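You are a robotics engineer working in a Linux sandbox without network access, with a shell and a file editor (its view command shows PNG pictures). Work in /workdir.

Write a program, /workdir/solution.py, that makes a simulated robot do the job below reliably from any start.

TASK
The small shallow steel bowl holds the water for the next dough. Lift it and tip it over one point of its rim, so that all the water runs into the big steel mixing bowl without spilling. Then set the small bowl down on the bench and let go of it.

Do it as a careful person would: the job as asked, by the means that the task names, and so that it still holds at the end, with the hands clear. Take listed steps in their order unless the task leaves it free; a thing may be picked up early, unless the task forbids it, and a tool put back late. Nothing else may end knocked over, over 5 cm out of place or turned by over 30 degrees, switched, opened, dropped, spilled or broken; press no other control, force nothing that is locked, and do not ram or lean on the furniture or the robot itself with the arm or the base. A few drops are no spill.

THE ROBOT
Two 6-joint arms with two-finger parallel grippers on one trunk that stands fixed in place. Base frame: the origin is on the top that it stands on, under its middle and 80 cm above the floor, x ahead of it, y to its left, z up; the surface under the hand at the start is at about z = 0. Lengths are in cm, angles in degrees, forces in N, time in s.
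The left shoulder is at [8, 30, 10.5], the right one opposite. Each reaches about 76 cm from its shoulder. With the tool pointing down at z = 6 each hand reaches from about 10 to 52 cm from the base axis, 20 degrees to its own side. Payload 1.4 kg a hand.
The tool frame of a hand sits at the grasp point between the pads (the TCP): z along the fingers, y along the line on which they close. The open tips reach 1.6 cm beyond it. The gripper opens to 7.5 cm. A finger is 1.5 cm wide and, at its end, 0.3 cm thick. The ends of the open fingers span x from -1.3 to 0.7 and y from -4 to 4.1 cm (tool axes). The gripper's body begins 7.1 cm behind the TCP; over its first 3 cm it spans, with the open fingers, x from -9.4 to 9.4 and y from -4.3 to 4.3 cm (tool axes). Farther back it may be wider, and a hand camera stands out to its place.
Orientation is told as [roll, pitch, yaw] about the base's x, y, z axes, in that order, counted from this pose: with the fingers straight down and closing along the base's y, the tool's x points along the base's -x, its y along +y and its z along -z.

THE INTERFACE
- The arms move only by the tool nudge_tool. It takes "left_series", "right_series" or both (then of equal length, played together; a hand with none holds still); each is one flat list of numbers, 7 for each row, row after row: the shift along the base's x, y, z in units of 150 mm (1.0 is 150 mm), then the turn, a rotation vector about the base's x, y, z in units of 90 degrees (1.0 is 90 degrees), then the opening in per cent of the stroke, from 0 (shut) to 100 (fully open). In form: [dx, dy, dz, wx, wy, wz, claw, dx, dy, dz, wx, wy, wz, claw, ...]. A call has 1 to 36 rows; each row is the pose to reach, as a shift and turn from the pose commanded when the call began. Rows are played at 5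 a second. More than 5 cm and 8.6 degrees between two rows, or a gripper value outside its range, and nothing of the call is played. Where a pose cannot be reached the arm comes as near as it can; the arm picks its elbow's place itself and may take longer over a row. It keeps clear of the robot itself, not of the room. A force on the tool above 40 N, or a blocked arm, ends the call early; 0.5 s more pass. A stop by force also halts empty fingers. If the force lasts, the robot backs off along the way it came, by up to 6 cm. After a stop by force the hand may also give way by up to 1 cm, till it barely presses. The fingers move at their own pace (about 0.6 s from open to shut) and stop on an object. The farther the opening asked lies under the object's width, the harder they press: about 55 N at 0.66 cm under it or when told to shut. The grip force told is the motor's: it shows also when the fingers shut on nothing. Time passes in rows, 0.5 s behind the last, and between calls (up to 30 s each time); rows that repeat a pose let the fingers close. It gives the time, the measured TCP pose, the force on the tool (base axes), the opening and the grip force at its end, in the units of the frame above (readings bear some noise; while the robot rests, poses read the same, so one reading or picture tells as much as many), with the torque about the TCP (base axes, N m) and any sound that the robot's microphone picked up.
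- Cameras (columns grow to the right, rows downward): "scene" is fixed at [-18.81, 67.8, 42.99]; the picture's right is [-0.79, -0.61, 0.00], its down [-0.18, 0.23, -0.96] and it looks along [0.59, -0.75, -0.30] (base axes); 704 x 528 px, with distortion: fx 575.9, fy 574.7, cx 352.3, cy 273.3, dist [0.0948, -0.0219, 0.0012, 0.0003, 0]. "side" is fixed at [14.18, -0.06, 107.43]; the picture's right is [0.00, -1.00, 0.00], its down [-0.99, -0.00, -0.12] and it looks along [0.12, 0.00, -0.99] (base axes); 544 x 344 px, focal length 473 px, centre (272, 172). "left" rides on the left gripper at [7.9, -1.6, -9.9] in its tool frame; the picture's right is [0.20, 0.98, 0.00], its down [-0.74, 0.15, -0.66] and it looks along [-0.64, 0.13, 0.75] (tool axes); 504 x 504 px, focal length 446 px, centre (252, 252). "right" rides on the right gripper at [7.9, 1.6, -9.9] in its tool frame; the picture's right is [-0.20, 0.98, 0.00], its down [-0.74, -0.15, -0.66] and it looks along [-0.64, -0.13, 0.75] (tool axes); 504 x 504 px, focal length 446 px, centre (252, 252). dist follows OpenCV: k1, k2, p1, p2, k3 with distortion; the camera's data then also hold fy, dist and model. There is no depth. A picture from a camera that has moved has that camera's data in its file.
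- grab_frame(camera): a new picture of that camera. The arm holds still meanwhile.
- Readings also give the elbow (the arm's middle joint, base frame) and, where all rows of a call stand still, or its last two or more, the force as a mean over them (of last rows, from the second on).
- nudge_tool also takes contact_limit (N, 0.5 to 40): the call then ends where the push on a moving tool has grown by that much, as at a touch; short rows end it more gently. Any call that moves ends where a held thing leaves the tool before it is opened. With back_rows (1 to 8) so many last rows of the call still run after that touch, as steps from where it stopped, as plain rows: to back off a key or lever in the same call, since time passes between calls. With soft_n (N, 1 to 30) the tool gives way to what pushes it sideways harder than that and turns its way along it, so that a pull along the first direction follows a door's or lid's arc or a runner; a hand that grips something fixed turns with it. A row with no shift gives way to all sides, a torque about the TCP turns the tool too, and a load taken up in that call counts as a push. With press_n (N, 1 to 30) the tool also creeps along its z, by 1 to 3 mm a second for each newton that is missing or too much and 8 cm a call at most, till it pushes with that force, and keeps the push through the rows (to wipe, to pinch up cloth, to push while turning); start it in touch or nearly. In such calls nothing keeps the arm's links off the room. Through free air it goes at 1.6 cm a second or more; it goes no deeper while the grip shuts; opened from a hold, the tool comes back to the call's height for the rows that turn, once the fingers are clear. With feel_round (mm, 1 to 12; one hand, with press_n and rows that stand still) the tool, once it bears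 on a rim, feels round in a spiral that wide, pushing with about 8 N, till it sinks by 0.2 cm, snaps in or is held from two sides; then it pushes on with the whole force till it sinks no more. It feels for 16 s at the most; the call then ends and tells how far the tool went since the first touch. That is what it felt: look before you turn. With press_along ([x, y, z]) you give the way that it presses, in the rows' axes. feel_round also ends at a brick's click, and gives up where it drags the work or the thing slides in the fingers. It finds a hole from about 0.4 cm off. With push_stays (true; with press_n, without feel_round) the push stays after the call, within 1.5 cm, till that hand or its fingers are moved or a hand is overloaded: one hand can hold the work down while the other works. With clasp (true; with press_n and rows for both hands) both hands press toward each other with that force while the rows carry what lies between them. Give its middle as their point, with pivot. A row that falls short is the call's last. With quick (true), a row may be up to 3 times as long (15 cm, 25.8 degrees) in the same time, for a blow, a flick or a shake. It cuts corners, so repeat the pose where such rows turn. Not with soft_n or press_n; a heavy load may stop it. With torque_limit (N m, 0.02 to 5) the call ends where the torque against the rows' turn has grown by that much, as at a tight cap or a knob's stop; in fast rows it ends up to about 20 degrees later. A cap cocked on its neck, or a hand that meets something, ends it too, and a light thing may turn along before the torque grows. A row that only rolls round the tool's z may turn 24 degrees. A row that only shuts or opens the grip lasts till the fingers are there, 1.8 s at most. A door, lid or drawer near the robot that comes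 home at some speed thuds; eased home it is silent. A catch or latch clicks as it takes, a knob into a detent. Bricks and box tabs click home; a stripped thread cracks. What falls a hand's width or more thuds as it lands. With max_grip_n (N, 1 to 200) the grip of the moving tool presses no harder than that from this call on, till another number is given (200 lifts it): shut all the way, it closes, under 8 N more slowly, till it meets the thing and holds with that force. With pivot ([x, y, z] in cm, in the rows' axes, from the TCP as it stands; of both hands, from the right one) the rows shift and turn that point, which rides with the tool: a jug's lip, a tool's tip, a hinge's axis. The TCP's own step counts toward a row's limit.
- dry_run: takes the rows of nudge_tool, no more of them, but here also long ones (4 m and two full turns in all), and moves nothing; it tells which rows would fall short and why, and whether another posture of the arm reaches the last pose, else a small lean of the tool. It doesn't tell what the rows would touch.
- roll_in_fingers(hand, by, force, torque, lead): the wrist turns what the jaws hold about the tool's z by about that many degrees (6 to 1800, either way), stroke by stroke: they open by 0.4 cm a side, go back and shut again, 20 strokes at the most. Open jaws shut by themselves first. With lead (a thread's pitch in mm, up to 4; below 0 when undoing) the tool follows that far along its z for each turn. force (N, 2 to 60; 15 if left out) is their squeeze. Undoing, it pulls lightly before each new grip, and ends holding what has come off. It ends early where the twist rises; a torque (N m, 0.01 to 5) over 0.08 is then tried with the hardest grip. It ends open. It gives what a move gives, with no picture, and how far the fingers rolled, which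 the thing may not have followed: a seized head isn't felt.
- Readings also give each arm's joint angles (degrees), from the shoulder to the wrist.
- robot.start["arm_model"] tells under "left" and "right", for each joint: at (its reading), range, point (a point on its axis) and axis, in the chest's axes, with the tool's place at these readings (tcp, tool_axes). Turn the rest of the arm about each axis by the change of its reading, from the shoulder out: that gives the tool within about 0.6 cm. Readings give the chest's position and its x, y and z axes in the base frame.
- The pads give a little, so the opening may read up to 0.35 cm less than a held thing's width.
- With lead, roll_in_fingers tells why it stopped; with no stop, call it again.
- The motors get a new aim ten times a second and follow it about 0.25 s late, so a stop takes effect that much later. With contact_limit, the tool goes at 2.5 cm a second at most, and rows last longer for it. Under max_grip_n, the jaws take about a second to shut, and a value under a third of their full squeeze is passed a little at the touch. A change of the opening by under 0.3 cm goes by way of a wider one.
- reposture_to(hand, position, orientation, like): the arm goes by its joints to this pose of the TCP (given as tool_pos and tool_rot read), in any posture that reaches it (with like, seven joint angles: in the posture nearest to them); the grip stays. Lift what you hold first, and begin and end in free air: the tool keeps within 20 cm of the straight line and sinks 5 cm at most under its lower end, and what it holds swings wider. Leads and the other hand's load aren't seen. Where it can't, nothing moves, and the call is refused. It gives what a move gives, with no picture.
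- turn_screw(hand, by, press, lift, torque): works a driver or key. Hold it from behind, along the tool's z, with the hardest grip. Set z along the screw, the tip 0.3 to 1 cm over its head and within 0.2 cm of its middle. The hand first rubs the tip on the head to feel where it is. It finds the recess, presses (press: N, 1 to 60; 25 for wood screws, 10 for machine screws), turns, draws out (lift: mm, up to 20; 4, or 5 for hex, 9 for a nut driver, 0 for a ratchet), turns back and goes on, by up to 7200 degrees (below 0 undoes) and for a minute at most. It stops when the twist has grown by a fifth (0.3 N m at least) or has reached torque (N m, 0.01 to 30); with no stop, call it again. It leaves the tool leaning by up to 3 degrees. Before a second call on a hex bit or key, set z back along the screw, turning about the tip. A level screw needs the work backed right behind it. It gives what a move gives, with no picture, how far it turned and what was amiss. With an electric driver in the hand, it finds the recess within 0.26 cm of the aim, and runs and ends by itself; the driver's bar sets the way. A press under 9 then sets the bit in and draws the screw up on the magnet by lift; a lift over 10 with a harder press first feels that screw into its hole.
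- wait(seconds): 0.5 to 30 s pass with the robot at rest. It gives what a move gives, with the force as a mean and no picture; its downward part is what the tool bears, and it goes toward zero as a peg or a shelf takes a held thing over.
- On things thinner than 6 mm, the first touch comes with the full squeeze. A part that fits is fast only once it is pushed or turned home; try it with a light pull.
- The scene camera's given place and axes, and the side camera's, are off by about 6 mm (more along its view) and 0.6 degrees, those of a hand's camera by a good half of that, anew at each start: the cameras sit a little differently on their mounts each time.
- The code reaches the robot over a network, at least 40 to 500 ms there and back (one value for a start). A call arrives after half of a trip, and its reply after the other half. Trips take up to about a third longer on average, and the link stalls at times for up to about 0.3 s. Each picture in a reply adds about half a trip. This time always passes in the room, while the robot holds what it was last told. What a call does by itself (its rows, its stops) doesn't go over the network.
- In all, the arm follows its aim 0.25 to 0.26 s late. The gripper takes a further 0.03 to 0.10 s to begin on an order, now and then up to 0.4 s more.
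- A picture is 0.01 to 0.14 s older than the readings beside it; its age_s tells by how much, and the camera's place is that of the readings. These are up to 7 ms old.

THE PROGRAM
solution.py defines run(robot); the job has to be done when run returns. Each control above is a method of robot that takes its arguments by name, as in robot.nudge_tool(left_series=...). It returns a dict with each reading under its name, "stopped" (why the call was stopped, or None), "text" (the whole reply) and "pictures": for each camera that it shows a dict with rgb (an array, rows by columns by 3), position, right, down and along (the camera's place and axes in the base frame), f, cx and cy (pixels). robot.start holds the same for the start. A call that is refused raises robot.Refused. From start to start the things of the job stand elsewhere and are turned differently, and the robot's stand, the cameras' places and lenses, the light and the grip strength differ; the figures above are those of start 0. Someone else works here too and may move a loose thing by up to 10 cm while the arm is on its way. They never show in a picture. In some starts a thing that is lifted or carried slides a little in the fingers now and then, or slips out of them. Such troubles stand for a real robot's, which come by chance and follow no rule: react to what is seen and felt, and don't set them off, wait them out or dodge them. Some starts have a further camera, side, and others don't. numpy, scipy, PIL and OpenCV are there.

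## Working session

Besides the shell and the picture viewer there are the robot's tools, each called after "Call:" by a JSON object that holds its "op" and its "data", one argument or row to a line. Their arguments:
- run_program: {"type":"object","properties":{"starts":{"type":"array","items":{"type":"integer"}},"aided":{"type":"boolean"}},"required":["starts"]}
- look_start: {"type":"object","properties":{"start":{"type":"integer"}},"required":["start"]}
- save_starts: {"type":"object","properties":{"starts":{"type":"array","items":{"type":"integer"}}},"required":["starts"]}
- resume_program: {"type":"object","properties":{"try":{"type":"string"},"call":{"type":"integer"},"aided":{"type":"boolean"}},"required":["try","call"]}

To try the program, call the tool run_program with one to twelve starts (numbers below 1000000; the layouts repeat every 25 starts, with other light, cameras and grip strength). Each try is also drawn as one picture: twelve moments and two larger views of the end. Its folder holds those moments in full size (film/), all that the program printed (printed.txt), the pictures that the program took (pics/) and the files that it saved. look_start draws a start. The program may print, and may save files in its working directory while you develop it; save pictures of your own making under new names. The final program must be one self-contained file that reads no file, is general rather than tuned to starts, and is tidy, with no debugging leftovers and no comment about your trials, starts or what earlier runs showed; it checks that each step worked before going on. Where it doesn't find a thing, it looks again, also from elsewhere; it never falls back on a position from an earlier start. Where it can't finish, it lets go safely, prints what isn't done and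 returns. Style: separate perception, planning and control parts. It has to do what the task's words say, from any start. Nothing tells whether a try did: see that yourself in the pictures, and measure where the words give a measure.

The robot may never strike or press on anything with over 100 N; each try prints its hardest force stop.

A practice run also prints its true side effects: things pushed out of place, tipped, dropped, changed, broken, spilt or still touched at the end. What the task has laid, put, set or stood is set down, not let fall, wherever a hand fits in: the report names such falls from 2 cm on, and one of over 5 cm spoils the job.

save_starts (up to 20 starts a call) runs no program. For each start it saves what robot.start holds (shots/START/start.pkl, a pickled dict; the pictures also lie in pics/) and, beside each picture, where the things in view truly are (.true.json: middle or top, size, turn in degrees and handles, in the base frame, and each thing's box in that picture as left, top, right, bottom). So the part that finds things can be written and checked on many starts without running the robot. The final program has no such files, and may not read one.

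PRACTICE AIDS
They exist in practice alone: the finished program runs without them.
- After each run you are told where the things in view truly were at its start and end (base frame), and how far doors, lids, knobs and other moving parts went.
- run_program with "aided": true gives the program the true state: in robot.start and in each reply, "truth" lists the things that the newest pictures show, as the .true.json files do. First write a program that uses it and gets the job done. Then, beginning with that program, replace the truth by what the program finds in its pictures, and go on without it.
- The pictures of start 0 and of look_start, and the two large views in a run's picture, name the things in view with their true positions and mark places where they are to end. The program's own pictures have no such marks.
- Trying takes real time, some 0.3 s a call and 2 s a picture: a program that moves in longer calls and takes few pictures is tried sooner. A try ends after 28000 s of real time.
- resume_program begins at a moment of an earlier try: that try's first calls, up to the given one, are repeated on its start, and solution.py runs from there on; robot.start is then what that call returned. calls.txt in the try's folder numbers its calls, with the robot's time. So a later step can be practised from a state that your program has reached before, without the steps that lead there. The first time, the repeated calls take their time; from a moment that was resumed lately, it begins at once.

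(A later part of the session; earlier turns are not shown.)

```bash
cd /workdir; ls; cat mk.sh; wc -l src/*.py; cat src/a_head.py src/b_perc.py
```

```text
cases.pkl
endv.py
ex1.py
ex2.py
fb.py
gf.py
held.pkl
held_res.pkl
lib.py
mk.sh
mont.py
pics
runs
shots
sm.py
solution.py
src
src_v1
src_v2
src_v3
start0
summ.py
t1.py
t2.py
t3.py
t4.py
t5.py
t6.py
t6p.py
t7.py
t8.py
tb.py
tf.py
th.py
th2.py
th3.py
th4.py
th5.py
th6.py
tp.py
tprof.py
tprof2.py
tv.py
tv2.py
tvp.py
v
#!/bin/bash
cd /workdir; cat src/a_head.py src/b_perc.py src/c_plan.py src/d_ctrl.py src/e_job.py > solution.py
if [ "$1" = dev ]; then cat src/z_dev.py >> solution.py; else sed -i -e '/^ *DBG(/d' -e '/^ *D = meant.inverse/d' solution.py; fi
if [ "$2" = noside ]; then echo "NO_SIDE = True" >> solution.py; fi
python3 -c "import ast;ast.parse(open('solution.py').read())"
  103 src/a_head.py
  305 src/b_perc.py
  267 src/c_plan.py
  104 src/d_ctrl.py
  308 src/e_job.py
   18 src/x_exp.py
   34 src/z_dev.py
 1139 total
"""Pour the water from the small steel bowl into the mixing bowl, then set the small bowl down.

The left hand pinches the small bowl's wall, carries it level over the mixing bowl, tips it about
one point of its rim and puts it back. Lengths are in cm and angles in degrees, in the base frame.
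"""
from contextlib import suppress
from dataclasses import dataclass, replace
from itertools import cycle, product

import cv2
import numpy as np
from scipy.interpolate import BPoly
from scipy.ndimage import map_coordinates, maximum_filter
from scipy.spatial.transform import Rotation

# ------------------------------------------------------------------------------------------------
# Geometry
# ------------------------------------------------------------------------------------------------

UP = np.array([0.0, 0.0, 1.0])
FLAT = np.array([1.0, 1.0, 0.0])
FINGERS_DOWN = np.diag([-1.0, 1.0, -1.0])


def unit(v):
    return v / np.linalg.norm(v, axis=-1, keepdims=True)


def turn(rotvec):
    return Rotation.from_rotvec(rotvec, degrees=True).as_matrix()


def rotvec_of(matrix):
    return Rotation.from_matrix(matrix).as_rotvec(degrees=True)


def turn_onto(a, b):
    """The shortest turn that takes the unit vector a to b."""
    axis = np.cross(a, b)
    sine = np.linalg.norm(axis)
    return turn(axis / max(sine, 1e-9) * np.degrees(np.arctan2(sine, a @ b)))


def angle_between(a, b):
    return np.degrees(np.arccos(np.clip(a @ b, -1, 1)))


def bearing(v):
    return np.degrees(np.arctan2(v[..., 1], v[..., 0]))


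def flat_distance(a, b):
    return np.linalg.norm((a - b)[..., :2], axis=-1)


@dataclass(frozen=True)
class Pose:
    p: np.ndarray
    R: np.ndarray

    def __matmul__(self, other):
        return Pose(self.at(other.p), self.R @ other.R)

    def at(self, points):
        """Where points given in this frame lie."""
        return self.p + points @ self.R.T

    def inverse(self):
        return Pose(-self.R.T @ self.p, self.R.T)

    def shifted(self, by):
        return Pose(self.p + by, self.R)

    def toward(self, other, share):
        return Pose(self.p + share * (other.p - self.p),
                    turn(share * rotvec_of(other.R @ self.R.T)) @ self.R)

    def gap_to(self, other):
        """The distance and the angle to another pose."""
        return np.linalg.norm(other.p - self.p), np.linalg.norm(rotvec_of(other.R @ self.R.T))


def tool_pose(reply, hand):
    angles = Rotation.from_euler("xyz", reply[hand + "_tool_rot"], degrees=True)
    return Pose(np.array(reply[hand + "_tool_pos"], float), angles.as_matrix() @ FINGERS_DOWN)


@dataclass(frozen=True)
class Shape:
    """A round bowl: the outer radius of its rim, and the rim's height over its foot."""
    name: str
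    radius: float
    height: float


SMALL = Shape("small bowl", 5.5, 4.1)
BIG = Shape("mixing bowl", 13.0, 12.5)

# The small bowl's frame lies at its rim's centre, with z along its axis and x toward the fingers.
WALL = turn([0, 20.0, 0])  # the axes of its flared wall there: outward, along the rim, up the wall
PINCH = np.array([SMALL.radius - 0.2, 0, 0]) - 1.1 * WALL[:, 2]  # the middle of the pinched patch


# ------------------------------------------------------------------------------------------------
# Perception: bowls are found by fitting their rim, a circle of known size, to the picture's edges
# ------------------------------------------------------------------------------------------------

RING = turn(np.outer(np.arange(0, 360, 3), UP))[:, :, 0]

# The outside of the small bowl, as a Bezier curve of radii and depths under the rim.
PROFILE = BPoly([[(5.5, 0.0)], [(4.96, 1.68)], [(4.85, 2.8)], [(2.63, 3.75)]], [0, 39])(range(40))
ARCS = np.radians(np.linspace((-62, 95, -68), (62, 265, 68), 60).T)  # round it, from a camera

# A finger as its hand's camera sees it (tool frame, y from the pad on): along the pad's far edge,
# across the tip and down the finger's back.
FINGER_OUTLINE = np.array([(-3.05, 0.09, -1.0), (-0.46, -0.04, 1.73), (0.78, -0.05, 1.6),
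                           (0.78, 0.22, 1.6), (0.65, 0.74, -0.84), (0.53, 2.38, -4.5)])


@dataclass(frozen=True)
class Rim:
    """A rim's centre and axis. Its support is the share of its length that lay on edges."""
    centre: np.ndarray
    axis: np.ndarray
    support: float = 0.0


class View:
    """One picture, its camera and its brightness gradient."""

    def __init__(self, picture):
        self.camera = picture
        axes = np.array([picture["right"], picture["down"], picture["along"]], float)
        self.pose = Pose(np.asarray(picture["position"], float), axes.T)
        grey = cv2.GaussianBlur(np.asarray(picture["rgb"], np.float32).mean(axis=2), (0, 0), 0.9)
        self.gx = cv2.Sobel(grey, cv2.CV_32F, 1, 0, scale=1 / 8)
        self.gy = cv2.Sobel(grey, cv2.CV_32F, 0, 1, scale=1 / 8)
        self.faint = max(1.5, 3 * float(np.median(np.hypot(self.gx, self.gy))))

    def project(self, points):
        cam = self.camera
        local = (points - self.pose.p) @ self.pose.R
        depth = np.maximum(local[..., 2], 0.1)
        x, y = np.clip(local[..., 0] / depth, -2, 2), np.clip(local[..., 1] / depth, -2, 2)
        if cam.get("dist") is not None:
            k1, k2, p1, p2, k3 = cam["dist"][:5]
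            r2 = np.minimum(x * x + y * y, 1.0)
            gain = 1 + r2 * (k1 + r2 * (k2 + r2 * k3))
            x, y = (x * gain + 2 * p1 * x * y + p2 * (r2 + 2 * x * x),
                    y * gain + p1 * (r2 + 2 * y * y) + 2 * p2 * x * y)
        return np.stack([cam["f"] * x + cam["cx"], cam.get("fy", cam["f"]) * y + cam["cy"]], -1)

    def pixels(self, length, places):
        """How long a length looks at the middle of these places."""
        middle = np.reshape(places, (-1, 3)).mean(axis=0)
        return length * self.camera["f"] / np.linalg.norm(middle - self.pose.p)

    def sample(self, image, pixels):
        return map_coordinates(image, [pixels[..., 1] - 0.5, pixels[..., 0] - 0.5], order=1)

    def blank(self, pixels):
        """Ignore the edges on and close round the thing that these pixels outline."""
        hull = cv2.convexHull(np.round(pixels).astype(np.int32).reshape(-1, 2))
        for gradient in (self.gx, self.gy):
            cv2.fillConvexPoly(gradient, hull, 0)
            cv2.polylines(gradient, [hull], True, 0, 24)

    def edge_strength(self, pixels, normals):
        """How steeply the picture darkens along the normals, where its edge runs across them."""
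        gx, gy = self.sample(self.gx, pixels), self.sample(self.gy, pixels)
        across = -(gx * normals[..., 0] + gy * normals[..., 1])
        return across * (across / (np.hypot(gx, gy) + 1e-6)) ** 8 / self.faint


def outward_normals(outline):
    tangent = np.roll(outline, -1, axis=-2) - np.roll(outline, 1, axis=-2)
    normals = np.stack([tangent[..., 1], -tangent[..., 0]], -1)
    area = (normals * outline).sum(axis=(-1, -2), keepdims=True)
    return normals * np.sign(area) / (np.linalg.norm(normals, axis=-1, keepdims=True) + 1e-9)


def joint_support(hits, rank=0):
    """The share of hits along an outline. Of several outlines, the weakest weighs most."""
    shares = hits.reshape(*hits.shape[:rank], -1, hits.shape[-1]).mean(axis=-1)
    return np.exp(np.log(shares + 0.1).mean(axis=-1)) - 0.1


def fit_outline(view, outline, size, reaches, darkening, brightening, slack=1.0):
    """Pull closed outlines onto the edges within so many pixels of them, reach after reach.

    outline(state) gives their pixels; the state counts in standard deviations from the guess. Edges
    weigh by whether the picture darkens or brightens outward. Gives the state and the support,
    which counts the edges within slack pixels.
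    """
    def points(state):
        return outline(state).reshape(-1, 2)

    state = np.zeros(size)
    for reach in reaches:
        pixels, normals = points(state), outward_normals(outline(state)).reshape(-1, 2)
        steps = np.linspace(-reach, reach, min(8 * reach, 48) + 1)
        probes = pixels[:, None] + steps[:, None] * normals[:, None]
        strength = view.edge_strength(probes, normals[:, None])
        strength = np.maximum(darkening * strength, -brightening * strength)
        best = np.argmax(strength * np.exp(-0.5 * (steps / reach) ** 2), axis=1)
        index = np.arange(len(best))
        edges = probes[index, best]
        seen = (strength[index, best] > 1) & (best > 0) & (best < len(steps) - 1)
        slopes = np.stack([((points(state + 0.01 * d) - pixels) * normals).sum(1) / 0.01
                           for d in np.eye(size)], 1)
        for width in np.maximum(0.6, reach * np.array([0.5, 0.3, 0.2, 0.15])):
            miss = ((edges - points(state)) * normals).sum(1)
            weight = seen / (1 + (miss / width) ** 2) ** 2 / (2 * width) ** 2
            state = state + np.linalg.solve(slopes.T @ (slopes * weight[:, None]) + np.eye(size),
                                            slopes.T @ (weight * miss) - state)
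    miss = ((edges - points(state)) * normals).sum(1)
    return state, joint_support((seen & (np.abs(miss) < slack)).reshape(outline(state).shape[:-1]))


def fit_rim(view, shape, guess, place_sd, tilt_sd, reaches, backlit=False):
    """The rim near a guess that is trusted to place_sd (cm along x, y, z).

    The camera may be tilted by tilt_sd degrees. A rim is brighter than what lies outside it, unless
    it is backlit by a wall.
    """
    frame = turn_onto(UP, guess.axis)
    scale = np.r_[np.broadcast_to(place_sd, 3), tilt_sd, tilt_sd]

    def rim(state):
        shift, tilt = np.split(state * scale, [3])
        R = turn(frame[:, :2] @ tilt)
        return Pose(view.pose.p + R @ (guess.centre + shift - view.pose.p), R @ frame)

    state, support = fit_outline(view, lambda x: view.project(rim(x).at(shape.radius * RING)), 5,
                                 reaches, 1.0, 0.6 * backlit)
    return Rim(rim(state).p, rim(state).R[:, 2], support)


def fit_mount(view, tool, gap):
    """A hand camera's true pose in the tool frame and its support, by the fingers that it sees."""
    corners = FINGER_OUTLINE + [0, gap / 2, 0]
    finger = np.vstack([np.linspace(a, b, count, endpoint=False)
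                        for a, b, count in zip(corners, corners[1:], (16, 5, 3, 10, 16))])
    fingers = np.vstack([finger[::-1] * [1, -1, 1], finger])
    stated = tool.inverse() @ view.pose

    def mount(state):
        return stated @ Pose(state[:3] * [0.4, 0.4, 0.8], turn(0.3 * state[3:]))

    def outline(state):
        return view.project((view.pose @ mount(state).inverse()).at(fingers))

    state, support = fit_outline(view, outline, 6, (48, 32, 20, 12, 6, 3, 2), 0.0, 1.0)
    return mount(state), support


def best_outlines(view, outlines, rank, slack, count, backlit=False):
    """Where in a grid (of this rank) the outlines lie best on edges, give or take slack pixels."""
    normals = outward_normals(outlines)
    sectors = 12
    sector = np.round(np.arctan2(normals[..., 1], normals[..., 0]) * sectors / (2 * np.pi))
    steepness = np.hypot(view.gx, view.gy) + 1e-6
    score = np.zeros(sector.shape)
    for k in range(sectors):
        angle = 2 * np.pi * k / sectors
        facing = -(view.gx * np.cos(angle) + view.gy * np.sin(angle)) / steepness
        facing = np.maximum(facing, -0.95 * backlit * facing)
        edges = (facing ** 8 * np.minimum(steepness / (4 * view.faint), 1)).astype(np.float32)
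        edges = cv2.dilate(edges, np.ones((2 * int(slack) + 1,) * 2, np.uint8))
        chosen = sector % sectors == k
        score[chosen] = view.sample(cv2.GaussianBlur(edges, (0, 0), slack / 2), outlines[chosen])
    score = joint_support(score, rank)
    peaks = np.argwhere((score == maximum_filter(score, 3)) & (score > 0.05))
    return sorted(map(tuple, peaks), key=lambda index: -score[index])[:count]


def anywhere(centre):
    return True


def find_standing(view, shape, low, high, step, tilt_sd, allowed=anywhere):
    """The best-supported rim of a bowl that stands on the bench within a box, or None."""
    x, y = np.meshgrid(np.arange(low[0], high[0], step), np.arange(low[1], high[1], step))
    eye = view.pose.p
    sights = np.stack([x, y, np.full_like(x, shape.height)], -1) - eye
    across = unit(np.cross(UP, sights.mean(axis=(0, 1))))
    nods = turn(np.outer(2.0 * np.arange(-int(tilt_sd), int(tilt_sd) + 1), across))
    rings = sights[..., None, :] + shape.radius * RING[::3]
    outlines = np.array([view.project(eye + rings @ nod.T) for nod in nods])
    slack = max(1.0, view.pixels(step / 2, eye + sights))
    best = None
    for nod, row, column in best_outlines(view, outlines, 3, slack, 10):
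        guess = Rim(eye + nods[nod] @ sights[row, column], nods[nod] @ UP)
        reach = int(max(5, view.pixels(1.5 * step, guess.centre)))
        reaches = (reach, max(4, 2 * reach // 3), max(3, reach // 3), 3, 2)
        rim = fit_rim(view, shape, guess, (3.0, 3.0, 1.0), tilt_sd, reaches)
        height = eye[2] + (rim.centre - eye) @ rim.axis
        plausible = (shape.height / 2 < height < shape.height + 4.0
                     and angle_between(rim.axis, UP) < 4 * tilt_sd and allowed(rim.centre))
        if plausible and (best is None or rim.support > best.support):
            best = rim
    return best


def bowl_outlines(view, bowl):
    """The small bowl's near rim, far rim and belly, in pixels. Seen from below it has none."""
    eye = bowl.inverse().at(view.pose.p)
    if eye[2] < 0.5:
        return np.zeros((*ARCS.shape, 2))
    angles = np.arctan2(eye[1], eye[0]) + ARCS
    near, far, belly = np.stack([np.cos(angles), np.sin(angles), 0 * angles], -1)
    radii, depths = PROFILE.T
    grazed = np.argmin(((belly @ eye)[:, None] - radii) / (eye[2] + depths), axis=1)
    belly = radii[grazed, None] * belly - depths[grazed, None] * UP
    return view.project(bowl.at(np.stack([SMALL.radius * near, SMALL.radius * far, belly])))


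def find_held(view, meant, last):
    """The pinched small bowl's pose and its support, given its intended and its last known pose.

    Between the pads it can slide down and pivot; it can only sag, swivel or shift a little.
    """
    def slid(down, pivot, sag, swivel=0.0, shift=0.0):
        R = turn(WALL @ [pivot, sag, swivel])
        return meant @ Pose(PINCH - R @ PINCH + WALL @ [shift, 0, -down], R)

    grid = np.stack(np.meshgrid(np.arange(-0.6, 2.1, 0.2), np.arange(-25, 26, 2.5),
                                (-3.0, 0.0, 3.0)), -1)
    outlines = np.array([bowl_outlines(view, slid(*x))[:, ::2] for x in grid.reshape(-1, 3)])
    peaks = best_outlines(view, outlines.reshape(*grid.shape[:3], 3, -1, 2), 3, 4.0, 8, True)
    best, best_support = last, 0.0
    for guess in [grid[index] for index in peaks] + [np.zeros(3)]:
        def bowl(state):
            return slid(*np.r_[guess, 0, 0] + state * [0.3, 4.0, 2.0, 3.0, 0.1])

        state, support = fit_outline(view, lambda x: bowl_outlines(view, bowl(x)), 5,
                                     (12, 7, 4, 4), 1.0, 0.6, 3.0)
        support -= np.dot([0.03, 0.004], last.gap_to(bowl(state)))  # large changes are less likely
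        if support > best_support:
            best, best_support = bowl(state), support
    return best, best_support


BENCH = (np.array([5.0, -45.0]), np.array([60.0, 62.0]))  # where the bowls are looked for


class Eyes:
    """Takes pictures and finds the bowls in them. What is not seen well enough comes as None."""

    def __init__(self, robot, hand):
        self.robot, self.hand = robot, hand
        self.fixed = [name for name in ("side", "scene") if name in robot.start["pictures"]]
        self.mount = None

    def view(self, camera):
        return View(self.robot.grab_frame(camera=camera)["pictures"][camera])

    def hand_view(self):
        view = self.view(self.hand.name)
        view.pose = self.hand.pose @ self.mount
        return view

    def calibrate(self):
        """Learn where the hand's camera sits. The fingers need something bright behind them."""
        mount, support = fit_mount(self.view(self.hand.name), self.hand.read_pose, self.hand.gap)
        DBG("mount", mount.p, support)
        if support >= 0.7:
            self.mount = mount

    def survey(self, shape, allowed):
        """A standing bowl's centre in the fixed cameras, and by how much it may be off."""
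        for camera in self.fixed:
            view = self.view(camera)
            rim = find_standing(view, shape, *BENCH, 0.8, 0.7, allowed)
            DBG("survey", camera, shape.name, rim)
            if rim and rim.support >= (0.65 if shape is SMALL else 0.5):
                return rim.centre, 1.3 / unit(view.pose.p - rim.centre)[2]
        return None, np.inf

    def standing(self, shape, place, span, allowed=anywhere, least=0.5):
        """A standing bowl's rim in the hand's camera, within span of a place."""
        step = min(0.2 + span / 30, 0.8)
        rim = find_standing(self.hand_view(), shape, place - span, place + span, step, 3.0, allowed)
        DBG("standing", shape.name, rim)
        return rim if rim and rim.support >= least else None

    def still_there(self, centre):
        """The small bowl's rim from close by, where only part of it is in the picture."""
        rim = fit_rim(self.hand_view(), SMALL, Rim(centre, UP), 0.4, 1.5, (24, 14, 7, 3, 2), True)
        DBG("near", rim, rim.centre - centre)
        return rim if rim.support >= 0.36 and np.linalg.norm(rim.centre - centre) < 1.2 else None

    def under_held(self, bowl, place):
        """The mixing bowl's centre, from the part of its rim that shows past the held bowl."""
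        view = self.hand_view()
        view.blank(bowl_outlines(view, bowl))
        rim = find_standing(view, BIG, place - 13.0, place + 13.0, 0.6, 2.0,
                            lambda centre: flat_distance(centre, place) < 13.0)
        DBG("under", rim)
        return rim.centre if rim and rim.support >= 0.09 else None

    def held(self, meant, last):
        bowl, support = find_held(self.hand_view(), meant, last)
        D = meant.inverse() @ bowl
        DBG("held", support, "shift", WALL.T @ (D.at(PINCH) - PINCH), "rot", WALL.T @ rotvec_of(D.R))
        return bowl if support >= 0.33 else None
```

```bash
cd /workdir; cat src/c_plan.py src/d_ctrl.py
```

```text
# ------------------------------------------------------------------------------------------------
# Planning: poses are built round the small bowl and rated by joint range and clearance
# ------------------------------------------------------------------------------------------------

PAD = np.array([0.0, 0.0, 0.6])  # the middle of the pads' pinching part, in the tool frame
HOVER = 4.0  # of the open hand over its gripping place
LOW = 3.0  # of the held bowl over its standing place
CARRY_HEIGHT = BIG.height + SMALL.height + 4.0  # of the small bowl's rim
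POUR_HEIGHT = BIG.height + 2.0  # of the lip, once the bowl is steep
FULL_TILT = 100.0

# Balls that cover the hand (x, y, z in the tool frame, and radius): the camera, its stalk, the
# fingertips, the fingers' roots and the motors.
HAND_BALLS = np.array([
    (8.7, -1.6, -10.7, 2.0), (4.0, -0.8, -11.5, 1.0), (0.0, 0.0, -1.0, 2.0),
    (0.0, 4.0, -7.5, 1.5), (0.0, -4.0, -7.5, 1.5), (-8.0, 3.5, -7.5, 1.5), (-8.0, -3.5, -7.5, 1.5),
    (-4.4, 0.0, -11.0, 4.0), (-4.4, 0.0, -17.0, 3.5), (-9.0, 0.0, -20.0, 4.0)])
LINK_RADIUS = 4.0
MAST = (np.zeros(3), np.array([-5.0, 0.0, 40.0]))
DEGREES_PER_CM = 6.0  # a cm of clearance counts as much as this much spare joint range
AMPLE_ROOM = 22.0


class Kinematics:
    """One arm's joints, from the model that the robot gives. Works on many poses at once."""

    def __init__(self, start, hand):
        model = start["arm_model"][hand]
        used = np.linalg.norm(model["axis"], axis=1) > 0.5
        chest = Pose(np.array(start["chest position"]), np.array(start["chest axes"]).T)
        self.axes = unit(np.array(model["axis"])[used]) @ chest.R.T
        self.points = np.array(model["point"])[used] @ chest.R.T + chest.p
        self.rest = np.array(model["at"])[used]
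        self.low, self.high = np.array(model["range"])[used].T
        self.tool = tool_pose(start, hand)
        self.base = self.points[0] * FLAT

    def forward(self, joints):
        """The tool's positions and axes, and each joint's point and axis."""
        R, p = np.tile(np.eye(3), (len(joints), 1, 1)), np.zeros((len(joints), 3))
        points, axes = [], []
        for axis, point, angle in zip(self.axes, self.points, (joints - self.rest).T):
            points.append(R @ point + p)
            axes.append(R @ axis)
            R = R @ turn(np.outer(angle, axis))
            p = points[-1] - R @ point
        return R @ self.tool.p + p, R @ self.tool.R, np.stack(points, 1), np.stack(axes, 1)

    def solve(self, poses):
        """Joint angles for the poses, and the range left to the nearest stop (< 0: no reach)."""
        goal_p, goal_R = np.array([x.p for x in poses]), np.array([x.R for x in poses])
        swing = bearing(goal_p - self.base) - bearing(self.tool.p - self.base)
        joints = np.tile(self.rest, (len(poses), 1))
        joints[:, 0] += swing * self.axes[0, 2]
        joints[:, 1:4] = 0.0, 110.0, 30.0
        for _ in range(25):
            p, R, points, axes = self.forward(joints)
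            twist = np.radians(rotvec_of(goal_R @ R.transpose(0, 2, 1)))
            miss = np.hstack([goal_p - p, 20 * twist])
            slopes = np.concatenate([np.cross(axes, p[:, None] - points), 20 * axes], axis=2)
            step = np.degrees(np.linalg.solve(slopes @ slopes.transpose(0, 2, 1) + np.eye(6),
                                              slopes @ miss[..., None])[..., 0])
            step /= np.maximum(1, np.abs(step).max(axis=1, keepdims=True) / 25)
            joints = np.clip(joints + step, self.low, self.high)
        spare = np.minimum(joints - self.low, self.high - joints).min(axis=1)
        miss = np.linalg.norm(miss, axis=1)
        return joints, np.where(miss < 0.1, spare, -5 - miss)


def segment_distance(points, a, b):
    share = np.clip(((points - a) * (b - a)).sum(-1) / ((b - a) ** 2).sum(-1), 0, 1)
    return np.linalg.norm(points - a - share[..., None] * (b - a), axis=-1)


def big_bowl_distance(points, big):
    outside = flat_distance(points, big) - BIG.radius
    return np.hypot(np.maximum(outside, 0), np.maximum(points[..., 2] - BIG.height, 0))


def level_frame(centre, heading):
    """The frame of a level small bowl: at its rim's centre, with x toward the fingers."""
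    return Pose(np.asarray(centre, float), turn(heading * UP))


@dataclass(frozen=True)
class Grip:
    """A pinch on the small bowl's wall, the wrist leaning along the rim toward its camera."""
    side: int  # 1 with the bowl on the hand's right, -1 on its left
    lean: float
    heading: float = 0.0

    def hold(self):
        """The tool in the bowl's frame."""
        axes = WALL @ turn(-90 * self.side * UP) @ FINGERS_DOWN @ turn([0, -self.lean, 0])
        return Pose(PINCH - axes @ PAD, axes)

    def grasp(self, centre, back=0.0):
        """The tool at the standing bowl's wall, or so far back up along the wall."""
        return level_frame(centre, self.heading) @ self.hold().shifted(back * WALL[:, 2])

    def lookout(self, centre):
        """A tool pose on the way to the grip, from which the hand's camera sees the whole bowl."""
        upright = replace(self, lean=15.0).hold().shifted([-1.9, self.side, 7.3])
        return level_frame(centre, self.heading) @ upright


@dataclass(frozen=True)
class Pour:
    """Tipping about one point of the rim, the lip, while the bowl swivels to spare the wrist."""
    spot: np.ndarray
    heading: float
    swivel: float
    lip_side: float  # how far round the rim the lip lies from the point opposite the fingers

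    def bowl(self, tilt):
        lip = self.spot + UP * np.interp(tilt, [0, 60], [CARRY_HEIGHT, POUR_HEIGHT])
        heading = self.heading + self.lip_side + self.swivel * tilt / FULL_TILT
        tipped = Pose(lip, turn(heading * UP) @ turn([0, -tilt, 0]))
        return tipped @ Pose(np.array([SMALL.radius, 0, 0]), turn(-self.lip_side * UP))


class Planner:
    """Each choice comes as a list of (rating, choice) within reach, the best first."""

    def __init__(self, kinematics):
        self.arm = kinematics

    def room(self, routes, big):
        """For each list of tool poses, its least spare joint range or clearance, in degrees."""
        joints, spare = self.arm.solve([pose for route in routes for pose in route])
        p, R, points, _ = self.arm.forward(joints)
        hand = p[:, None] + HAND_BALLS[:, :3] @ R.transpose(0, 2, 1)
        shoulder, elbow, wrist = (points[:, i:i + 1] for i in (1, 2, 3))
        own = np.minimum(segment_distance(hand, shoulder, elbow) + 1.0,
                         segment_distance(hand, self.arm.base, shoulder))
        own = (own - HAND_BALLS[:, 3] - LINK_RADIUS).min(axis=1)
        balls = np.hstack([hand, elbow + np.linspace(0, 1, 5)[:, None] * (wrist - elbow)])
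        others = np.minimum.reduce([big_bowl_distance(balls, big), balls[..., 2] + 2.0,
                                    segment_distance(balls, *MAST) - LINK_RADIUS])
        others = (others - np.r_[HAND_BALLS[:, 3], [LINK_RADIUS] * 5]).min(axis=1)
        room = np.minimum(spare, DEGREES_PER_CM * np.minimum(own, others))
        return room.reshape(len(routes), -1).min(axis=1)

    @staticmethod
    def ranked(choices, room, costs):
        ratings = np.minimum(room, AMPLE_ROOM + 0.2 * (room - AMPLE_ROOM)) - costs
        return [(ratings[i], choices[i]) for i in np.argsort(-ratings) if room[i] > 1.0]

    def swing(self, start, goal):
        """A path between two poses that bends round the arm's base, as a function of its share."""
        base = self.arm.base
        angle = (bearing(goal.p - base) - bearing(start.p - base) + 180) % 360 - 180

        def about_base(degrees):
            R = turn(degrees * UP)
            return Pose(base - R @ base, R)

        unswung = about_base(-angle) @ goal
        return lambda share: about_base(share * angle) @ start.toward(unswung, share)

    def samples(self, start, goal, count=5):
        path = self.swing(start, goal)
        return [path(share) for share in np.linspace(0, 1, count + 1)[1:]]

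    def raised(self, heading=0.0):
        """A pose high over the bench, with the hand's camera looking out at the room's wall."""
        R = turn(heading * UP)
        return Pose(self.arm.base + R @ [30.0, 0.0, 33.0], R @ turn([0, -60, 0]) @ FINGERS_DOWN)

    def search_places(self, shape, aside):
        """Places that together cover the bench within reach, turned so many degrees aside."""
        headings = (-10, -40, 20, -70) if shape is SMALL else (-55, -75, -35, -10)
        reach = 18.0 + 2.0 * shape.radius
        return [self.arm.base + reach * turn((heading + aside) * UP)[:, 0] for heading in headings]

    def viewpoints(self, shape, place, mount):
        """Tool poses over the bowls' height from which the hand's camera looks down at a place."""
        target, away = place * FLAT + shape.height * UP, bearing(place - self.arm.base)
        sight = mount.R @ unit(np.array([0.0, -0.1, 1.0]))  # passes in front of the fingertips
        poses, costs = [], []
        for heading, roll, pitch, distance in product(range(-90, 91, 15), range(-45, 46, 15),
                                                      (-10, 5, 20, 35), (30, 37, 44)):
            R = turn((away + heading) * UP) @ turn([0, -pitch, 0]) @ turn([roll, 0, 0]) @ FINGERS_DOWN
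            p = target - R @ (mount.p + distance * sight)
            if p[2] > BIG.height + 5.0 and flat_distance(p, self.arm.base) > 15.0:
                poses.append(Pose(p, R))
                costs.append(max(p[1] - self.arm.base[1], 0) + angle_between(R @ sight, -UP) / 2
                             + abs(distance - 26.0 - 1.4 * shape.radius))
        best = self.ranked(poses, self.room([[x] for x in poses], place), np.array(costs))[:30]
        routes = [self.samples(self.raised(), pose) for _, pose in best]
        return [x for x, room in zip(best, self.room(routes, place) if best else []) if room > 3.0]

    def grips(self, small, big):
        """Ways to take the small bowl that also allow the pour.

        Other things stand at the bench's margins, so the wrist had better stay between the arm's
        base and the two bowls.
        """
        outward = np.cross(UP, unit((small - self.arm.base) * FLAT))
        outward *= -np.sign(outward @ (big - small))
        found = []
        for side in (1, -1):
            for lean, lean_cost in ((30.0, 0.0), (36.0, 3.0), (24.0, 3.0)):
                pours = self.pours(big, Grip(side, lean).hold())
                if not pours:
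                    continue
                headings = bearing(self.arm.base - small) - side * np.arange(0, 160, 7.5)
                grips = [Grip(side, lean, heading) for heading in headings]
                grasps = [grip.grasp(small) for grip in grips]
                room = self.room([[x, x.shifted(1.5 * HOVER * UP)] for x in grasps], big)
                ways_in = [self.samples(self.raised(), grip.lookout(small)) for grip in grips]
                room = np.minimum(room, 2 * self.room(ways_in, big))
                wrists = np.array([x.at(HAND_BALLS[-2, :3]) for x in grasps])
                stray = np.maximum((wrists - small) @ outward - 8.0, 0)
                costs = lean_cost + 1.2 * stray + 0.5 * (AMPLE_ROOM - pours[0][0])
                found += self.ranked(grips, room, costs)
        return sorted(found, key=lambda item: -item[0])

    def pours(self, big, hold):
        """Ways to pour, with the lip a little past the middle: water also drips from the foot."""
        side = np.sign(hold.R[0, 1])
        away = unit((big - self.arm.base) * FLAT)
        pours, costs = [], []
        for short in (0.0, 2.0, 4.0):
            for heading in bearing(away) + side * np.arange(75, 181, 15):
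                for swivel in -side * np.array([30.0, 60.0, 90.0]):
                    for lip_side in -side * np.array([0.0, 20.0]):
                        outflow = -turn((heading + lip_side + swivel / 3) * UP)[:, 0]
                        spot = big * FLAT + 1.5 * outflow - short * away
                        pours.append(Pour(spot, heading, swivel, lip_side))
                        costs.append(2.5 * short + abs(swivel) / 60)
        tilts = (0, 20, 45, 72, FULL_TILT)
        room = self.room([[pour.bowl(tilt) @ hold for tilt in tilts] for pour in pours], big)
        return self.ranked(pours, room, np.array(costs))

    def stopovers(self, low, high, hold, big):
        """Places for the held bowl at carrying height, between its poses low and high."""
        base, side = self.arm.base, np.sign(hold.R[0, 1])
        stops, routes, costs = [], [], []
        for reach in (22.0, 26.0, 30.0, 34.0):
            for shift in (-15.0, 0.0, 15.0):
                away = bearing(low.p - base) + shift
                centre = base + reach * turn(away * UP)[:, 0] + CARRY_HEIGHT * UP
                for heading in (90.0, 110.0, 130.0, 150.0):
                    stop = level_frame(centre, away + side * heading)
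                    stops.append(stop)
                    routes.append(self.samples(low, stop) + self.samples(stop, high))
                    costs.append(0.5 * flat_distance(centre, low.p))
        room = self.room([[bowl @ hold for bowl in route] for route in routes], big)
        centres = np.array([[bowl.p for bowl in route[:5]] for route in routes])
        gaps = big_bowl_distance(centres - 2.0 * UP, big).min(axis=1) - SMALL.radius
        return self.ranked(stops, np.minimum(room, DEGREES_PER_CM * gaps), np.array(costs))

    def landings(self, home, hold, big):
        """Poses in which to stand the held bowl: where it stood, unless the mixing bowl is too near."""
        away = bearing(home.p - big)
        shifts = [np.zeros(3)] + [far * turn((away + aside) * UP)[:, 0]
                                  for far in (4.0, 8.0) for aside in (-45, 0, 45)]
        spots, costs = [], []
        for shift, swivel in product(shifts, range(-60, 61, 15)):
            spots.append(Pose(home.p + shift, turn(swivel * UP) @ home.R))
            costs.append(3.0 * np.linalg.norm(shift) + abs(swivel) / 2)
        routes = [[spot.shifted(rise * UP) @ hold for rise in (0.0, 8.0)] for spot in spots]
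        gaps = flat_distance(np.array([spot.p for spot in spots]), big) - BIG.radius - SMALL.radius
        return self.ranked(spots, np.minimum(self.room(routes, big), DEGREES_PER_CM * gaps), costs)


# ------------------------------------------------------------------------------------------------
# Control: smooth moves from rest to rest
# ------------------------------------------------------------------------------------------------

ROWS_PER_SECOND = 5
MOST_ROWS = 36
ROW_SHIFT, ROW_TURN = 4.0, 7.5  # the most that one row may move
RAMP = np.array([1.0, 3.0, 4.0, 3.0, 1.0])  # how a change of speed is spread over rows
NARROW = 40.0  # opening, per cent, with which one finger fits into the small bowl
EMPTY_GAP = 0.08  # shut fingers that read less hold nothing
FIRM = 25.0  # N

# Openings, row by row. Shutting drags the bowl into line with the pads; a jerk would slop it over.
SHUTTING = [*np.linspace(NARROW, 14, 11), *np.linspace(13, 5, 13), 0.0, 0.0]
SQUEEZING = [12.0, 12.0, 9.0, 7.0, 0.0, 0.0]


class Trouble(Exception):
    """A step did not work."""


class Hand:
    def __init__(self, robot, name, reading):
        self.robot, self.name = robot, name
        self.reading = reading
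        self.opening = 100.0
        self.skew = np.eye(3)  # the tool's true axes in those that are read

    @property
    def read_pose(self):
        return tool_pose(self.reading, self.name)

    @property
    def pose(self):
        return self.read_pose @ Pose(np.zeros(3), self.skew)

    @property
    def gap(self):
        return self.reading[self.name + "_finger_gap"]

    @property
    def pinching(self):
        return self.opening == 0 and self.gap > EMPTY_GAP

    def true_up(self, rim):
        """Correct the hand's axes by a rim that is known to be level; gives that rim's centre."""
        now, R = self.pose, turn_onto(rim.axis, UP)
        self.skew = self.skew @ now.R.T @ R @ now.R
        return now.p + R @ (rim.centre - now.p)

    def rows(self, poses, openings=None):
        """Rows from the measured pose on, so that the joints' sag does not add up."""
        now = self.pose
        rows = [[*(x.p - now.p) / 15, *rotvec_of(x.R @ now.R.T) / 90, opening]
                for x, opening in zip(poses, openings or [self.opening] * len(poses))]
        return {self.name + "_series": np.ravel(rows).tolist()}

    def reaches(self, poses):
        return "every row is in reach" in self.robot.dry_run(**self.rows(poses))["text"]

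    def play(self, poses, openings=None, **limits):
        self.reading = self.robot.nudge_tool(**self.rows(poses, openings), **limits)
        if self.reading["stopped"]:
            raise Trouble(f"the {self.name} arm was stopped ({self.reading['stopped']})")

    def follow(self, path, speed, turn_rate, **limits):
        """Run along path(0..1) at these top rates (cm/s, degrees/s), easing in and out."""
        probes = [path(share) for share in np.linspace(0, 1, 21)]
        length, angle = 20 * np.max([a.gap_to(b) for a, b in zip(probes, probes[1:])], axis=0)
        most = MOST_ROWS + 1 - len(RAMP)
        if max(length / ROW_SHIFT, angle / ROW_TURN) > most:
            self.follow(lambda share: path(share / 2), speed, turn_rate, **limits)
            self.follow(lambda share: path(0.5 + share / 2), speed, turn_rate, **limits)
            return
        count = np.ceil(ROWS_PER_SECOND * max(length / speed, angle / turn_rate))
        steps = np.convolve(np.ones(int(np.clip(count, 1, most))), RAMP)
        offset = probes[0].inverse() @ self.pose
        shares = np.cumsum(steps) / steps.sum()
        self.play([(path(s) @ offset).toward(path(s), s) for s in shares], **limits)
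        distance, angle = self.pose.gap_to(probes[-1])
        if distance > 2.0 or angle > 6.0:
            raise Trouble(f"the {self.name} arm fell short by {distance:.1f} cm, {angle:.0f} deg")

    def move_to(self, goal, speed=10.0, **limits):
        start = self.pose
        self.follow(lambda share: start.toward(goal, share), speed, 25.0, **limits)

    def work_fingers(self, openings):
        self.opening = openings[-1]
        self.play([self.pose] * len(openings), openings)

    def pinch(self):
        for openings in (SHUTTING, SQUEEZING, SQUEEZING):
            self.work_fingers(openings)
            if not self.pinching:
                raise Trouble("the fingers missed the small bowl's wall")
            if self.reading[self.name + "_grip_force"] >= FIRM:
                return

    def wait(self, seconds):
        self.reading = self.robot.wait(seconds=seconds)
```

```bash
cd /workdir; cat src/e_job.py src/z_dev.py
```

```text
# ------------------------------------------------------------------------------------------------
# The job
# ------------------------------------------------------------------------------------------------

ATTEMPTS = 10
MOST_SLIDE = 0.9  # of the full bowl down the fingers; beyond it, it is put back and gripped anew
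EMPTYING_TILT = 88.0

# Top speeds, in cm/s and degrees/s.
LOW_PACE, POUR_PACE, FULL_PACE, EMPTY_PACE = (3.0, 10.0), (7.0, 19.0), (13.0, 28.0), (18.0, 36.0)


def first(ranked, what):
    if not ranked:
        raise Trouble(f"there is no way to {what} within reach")
    return ranked[0][1]


class Job:
    def __init__(self, robot):
        self.robot = robot
        self.hand = Hand(robot, "left", robot.start)
        self.eyes = Eyes(robot, self.hand)
        self.planner = Planner(Kinematics(robot.start, "left"))
        self.search_turns = cycle((0.0, -12.0, 12.0))  # each search looks from other places
        self.big = None  # the centre of the mixing bowl's rim
        self.home = None  # the centre of the small bowl's rim where it stands on the bench
        self.grip = None  # the grip in use, from the first look at the bowl till the hand is clear
        self.hold = None  # the tool in the bowl's frame, from the pinch till the fingers open
        self.parked = self.poured = self.placed = self.dropped_full = False

    # Getting ready

    def swing_to(self, goal):
        self.hand.follow(self.planner.swing(self.hand.pose, goal), 15.0, 35.0)

    def raise_hand(self):
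        if self.hand.pose.gap_to(self.planner.raised())[0] > 2.0:
            self.swing_to(self.planner.raised())

    def park_right_hand(self):
        """Take the idle hand up and back, away from the mixing bowl."""
        hand = Hand(self.robot, "right", self.robot.wait(seconds=0.5))
        base = Kinematics(self.robot.start, "right").base
        hand.opening = NARROW
        tilted = turn([0, -25, 0]) @ FINGERS_DOWN
        swing = turn(bearing(hand.pose.p - base) * UP)
        hand.move_to(Pose(hand.pose.p * FLAT + 19.0 * UP - 2.0 * swing[:, 0], swing @ tilted))
        swing = turn(-10.0 * UP)
        hand.move_to(Pose(base + swing @ [28.0, 0.0, 21.0], swing @ tilted))
        self.parked = True

    def calibrate(self):
        self.hand.opening = 70.0
        for heading in (0.0, -25.0, -50.0, 20.0):
            self.swing_to(self.planner.raised(heading))
            self.eyes.calibrate()
            if self.eyes.mount:
                return
        raise Trouble("the hand's camera does not show the fingers clearly")

    def look_down_at(self, shape, place, allowed):
        """A bowl's centre near a place, or None. A rim that shows in part gets a second look."""
        for _ in range(2):
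            viewpoints = self.planner.viewpoints(shape, place, self.eyes.mount)
            if not viewpoints:
                break
            self.raise_hand()
            self.swing_to(first(viewpoints, "look down"))
            rim = self.eyes.standing(shape, place, 18.0, allowed, least=0.3)
            if rim is None:
                break
            if rim.support >= 0.6:
                return self.hand.true_up(rim)
            place = rim.centre
        return None

    def find(self, shape, tolerance, allowed):
        """A bowl's centre by the fixed cameras or, if they fall short, by the hand's camera."""
        self.raise_hand()
        hint, doubt = self.eyes.survey(shape, allowed)
        if doubt <= tolerance:
            return hint
        self.hand.opening = 100.0
        places = [] if hint is None else [hint]
        for place in places + self.planner.search_places(shape, next(self.search_turns)):
            centre = self.look_down_at(shape, place, allowed)
            if centre is not None:
                break
        else:
            centre = hint
        self.raise_hand()
        if centre is None:
            raise Trouble(f"the {shape.name} is not to be seen standing on the bench")
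        return centre

    def beside_big_bowl(self, centre):
        return flat_distance(centre, self.big) > BIG.radius + 2.0

    # Taking the small bowl

    def reach_for_bowl(self):
        """Bring the open fingers to either side of its wall, looking again at every step."""
        hand, eyes = self.hand, self.eyes
        self.big = self.find(BIG, 2.0, anywhere)
        small = self.find(SMALL, 3.0, self.beside_big_bowl) * FLAT + SMALL.height * UP
        grip = first(self.planner.grips(small, self.big), "take the small bowl")
        DBG(grip)
        hand.opening = NARROW
        self.swing_to(grip.lookout(small))
        rim = eyes.standing(SMALL, small, 5.0)
        if rim is None or flat_distance(rim.centre, small) > 4.0:
            raise Trouble("the small bowl is no longer where it was seen")
        self.grip, self.home = grip, hand.true_up(rim)
        for back, speed in ((HOVER, 6.0), (0.0, 3.0), (0.0, 1.0), (0.0, 1.0)):
            hand.move_to(grip.grasp(self.home, back), speed)
            rim = eyes.still_there(self.home)
            if rim is None:
                raise Trouble("the small bowl is no longer where it was seen")
            self.home = hand.true_up(rim)
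            distance, angle = hand.pose.gap_to(grip.grasp(self.home))
            DBG("off", grip.grasp(self.home).p - hand.pose.p, angle)
            if distance < 0.2 and angle < 2.5:
                break
        if distance > 0.6:
            raise Trouble("the fingers do not come to the small bowl's wall")

    @property
    def bowl(self):
        return self.hand.pose @ self.hold.inverse()

    def check_held(self):
        if not self.hand.pinching:
            raise Trouble("the small bowl is no longer in the fingers")

    def look_in_hand(self):
        """Note how the bowl lies in the fingers now, and tell how far it has slid down."""
        self.check_held()
        meant = self.hand.pose @ self.grip.hold().inverse()
        bowl = self.eyes.held(meant, self.bowl) or self.eyes.held(meant, self.bowl)
        if bowl:
            self.hold = bowl.inverse() @ self.hand.pose
        return (self.hold.at(PAD) - PINCH) @ WALL[:, 2]

    def carry(self, goal, pace):
        path = self.planner.swing(self.bowl, goal)
        self.hand.follow(lambda share: path(share) @ self.hold, *pace)

    def carry_checked(self, goal, pace=FULL_PACE):
        self.carry(goal, pace)
        if self.look_in_hand() > MOST_SLIDE:
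            raise Trouble("the small bowl has slid too far down the fingers")

    def lift(self):
        """Pinch the bowl and lift it: to carrying height if it is full, else just off the bench."""
        standing = level_frame(self.home, self.grip.heading)
        low, hold = standing.shifted(LOW * UP), standing.inverse() @ self.hand.pose
        pour = first(self.planner.pours(self.big, hold), "pour")
        stop = first(self.planner.stopovers(low, pour.bowl(0), hold, self.big), "carry the bowl")
        self.hand.pinch()
        self.hold = hold
        self.carry_checked(low, LOW_PACE)
        if not self.poured:
            self.carry_checked(stop)

    # Pouring

    def big_bowl_has_moved(self):
        centre, doubt = self.eyes.survey(BIG, anywhere)
        if doubt > 2.0:
            centre, doubt = self.eyes.under_held(self.bowl, self.big), 3.0
        if centre is None:
            raise Trouble("the mixing bowl is no longer where it was seen")
        moved = flat_distance(centre, self.big) > 1.0 + doubt
        if moved:
            self.big = centre
        return moved

    def choose_pour(self):
        tilts = np.linspace(0, FULL_TILT, 15)
        for _, pour in self.planner.pours(self.big, self.hold)[:12]:
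            way = self.planner.samples(self.bowl, pour.bowl(0), 15) + [pour.bowl(t) for t in tilts]
            if self.hand.reaches([bowl @ self.hold for bowl in way]):
                DBG(pour)
                return pour
            DBG("not in reach", pour)
        raise Trouble("there is no way to pour within reach")

    def tip(self, pour, start, end, pace):
        self.hand.follow(lambda share: pour.bowl(start + share * (end - start)) @ self.hold, *pace)

    def pour(self):
        for _ in range(3):
            pour = self.choose_pour()
            self.carry_checked(pour.bowl(0))
            if not self.big_bowl_has_moved():
                break
        else:
            raise Trouble("the mixing bowl does not stay in place")
        for start, tilt in ((0.0, FULL_TILT), (FULL_TILT, FULL_TILT + 8.0)):
            self.tip(pour, start, tilt, POUR_PACE)
            self.hand.wait(1.2)
            self.look_in_hand()
            self.poured = angle_between(self.bowl.R[:, 2], UP) >= EMPTYING_TILT
            if self.poured:
                break
        self.tip(pour, tilt, 0.0, EMPTY_PACE)
        if not self.poured:
            raise Trouble("the small bowl did not tip far enough to empty")

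    # Letting go

    def set_down(self):
        """Bring the held bowl level and clear of the mixing bowl, and stand it on the bench."""
        planner, pace = self.planner, EMPTY_PACE if self.poured else FULL_PACE
        home = level_frame(self.home, self.grip.heading)
        spot = first(planner.landings(home, self.hold, self.big), "set the small bowl down")
        self.home, self.grip = spot.p, replace(self.grip, heading=bearing(spot.R[:, 0]))
        low = spot.shifted(LOW * UP)
        if angle_between(self.bowl.R[:, 2], UP) > 15.0:
            level = turn_onto(self.bowl.R[:, 2], UP) @ self.bowl.R
            self.carry(Pose(self.bowl.p * FLAT + CARRY_HEIGHT * UP, level), FULL_PACE)
        if flat_distance(self.bowl.p, low.p) > 15.0:
            stops = planner.stopovers(low, self.bowl, self.hold, self.big)
            self.carry(first(stops, "carry the small bowl back"), pace)
            self.look_in_hand()
        self.carry(low, pace)
        self.look_in_hand()
        self.carry(spot.shifted(-0.1 * UP), LOW_PACE)
        self.check_held()

    def withdraw(self):
        """Open the fingers and take them out of the bowl, up along its wall."""
        hand, grip = self.hand, self.grip
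        if hand.gap < 2.0:
            hand.work_fingers(SHUTTING[::-2])
        if hand.gap < 2.0:
            raise Trouble("the fingers do not open")
        distance = hand.pose.gap_to(grip.grasp(self.home))[0]
        if distance < HOVER:
            out = level_frame(self.home, grip.heading).R @ WALL[:, 2]
            hand.move_to(hand.pose.shifted(HOVER * out), 3.5)
        if distance < 2 * HOVER:
            hand.move_to(grip.lookout(self.home))
        self.grip = None

    def let_go(self):
        """Set the bowl down if it is held, and take the fingers clear of it."""
        held = self.hold and self.hand.pinching
        if held:
            self.set_down()
        elif self.hold and not self.poured:
            self.dropped_full = True
        self.hold = None
        if self.grip:
            self.withdraw()
        if held and self.poured:
            if self.eyes.standing(SMALL, self.home, 5.0) is None:
                raise Trouble("the small bowl does not stand where it was set down")
            self.placed = True

    def let_go_here(self):
        """The last resort: lower the bowl where it is till it rests on something, and open."""
        hand = self.hand
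        if self.hold and hand.pinching:
            drop = self.bowl.p[2] - self.home[2]
            with suppress(Trouble):
                hand.move_to(hand.pose.shifted(-drop * UP), 2.5, contact_limit=8.0)
        hand.work_fingers(SHUTTING[::-2])
        hand.move_to(hand.pose.shifted(2 * HOVER * UP), 3.5)

    def go_on(self):
        """Do what is left of the job. An empty bowl that has slipped is taken and set down anew."""
        self.let_go()
        if not self.parked:
            self.park_right_hand()
        if not self.eyes.mount:
            self.calibrate()
        if not self.placed:
            self.reach_for_bowl()
            self.lift()
            if not self.poured:
                self.pour()
            self.let_go()
        self.raise_hand()


def works(step, robot):
    try:
        step()
    except (Trouble, robot.Refused) as trouble:
        print(f"Trouble: {trouble}.")
        return False
    return True


def run(robot):
    job = Job(robot)
    clear = any(works(job.go_on, robot) for _ in range(ATTEMPTS))
    if not clear:
        free = works(job.let_go, robot) or works(job.let_go_here, robot)
        clear = free and works(job.raise_hand, robot)
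    steps = {"pouring the water into the mixing bowl": job.poured,
             "keeping all the water: the full bowl left the fingers": not job.dropped_full,
             "setting the emptied small bowl down on the bench": job.placed,
             "taking the hand clear": clear}
    left = [step for step, done in steps.items() if not done]
    print(f"Not done: {'; '.join(left)}." if left else "Done: poured, set down and let go.")


import pickle, traceback
np.set_printoptions(precision=2, suppress=True, linewidth=200)
_dbg = open('dbg.txt', 'w'); _print = print
def dprint(*a): _print(*a, file=_dbg, flush=True)
def print(*a): _print(*a); dprint(*a)
def DBG(*a):
    dprint(' ', *[round(float(x), 2) if isinstance(x, (float, np.floating)) else (('rim %s %s %.2f' % (x.centre, x.axis, x.support)) if isinstance(x, Rim) else x) for x in a])
class _Spy:
    def __init__(s, r):
        s.r = r; s.start = r.start; s.Refused = r.Refused; s.log = []; s.last = r.start
        if NO_SIDE: s.start = dict(r.start, pictures={k: v for k, v in r.start['pictures'].items() if k != 'side'})
    def __getattr__(s, name):
        def call(**kw):
            o = getattr(s.r, name)(**kw)
            if 'left_tool_pos' in o: s.last = o
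            s.log.append((name, kw, o, s.last))
            if name == 'grab_frame':
                t = [(t['name'][:5], t['centre'], t['tilt']) for t in o.get('truth', []) if 'bowl' in t['name']]
                dprint('      [%d pic %s]' % (len(s.log), kw['camera']), t or '')
            elif 'left_tool_pos' in o:
                extra = [l for l in o['text'].split('\n') if not l.startswith(('left_', 'right_', 'chest', 'time', 'left joints', 'right joints'))]
                dprint('      [%d t%.0f]' % (len(s.log), o['time']), o['left_tool_pos'], 'gap', o['left_finger_gap'], 'F', o['left_ft_force'], o['stopped'] or '', extra or '')
            return o
        return call
_run = run
def run(robot):
    spy = _Spy(robot)
    try: _run(spy)
    except Exception: print(traceback.format_exc())
    for c in ('side', 'scene'): spy.grab_frame(camera=c)
    pickle.dump(spy.log, open('log.pkl', 'wb'))
NO_SIDE = False
```

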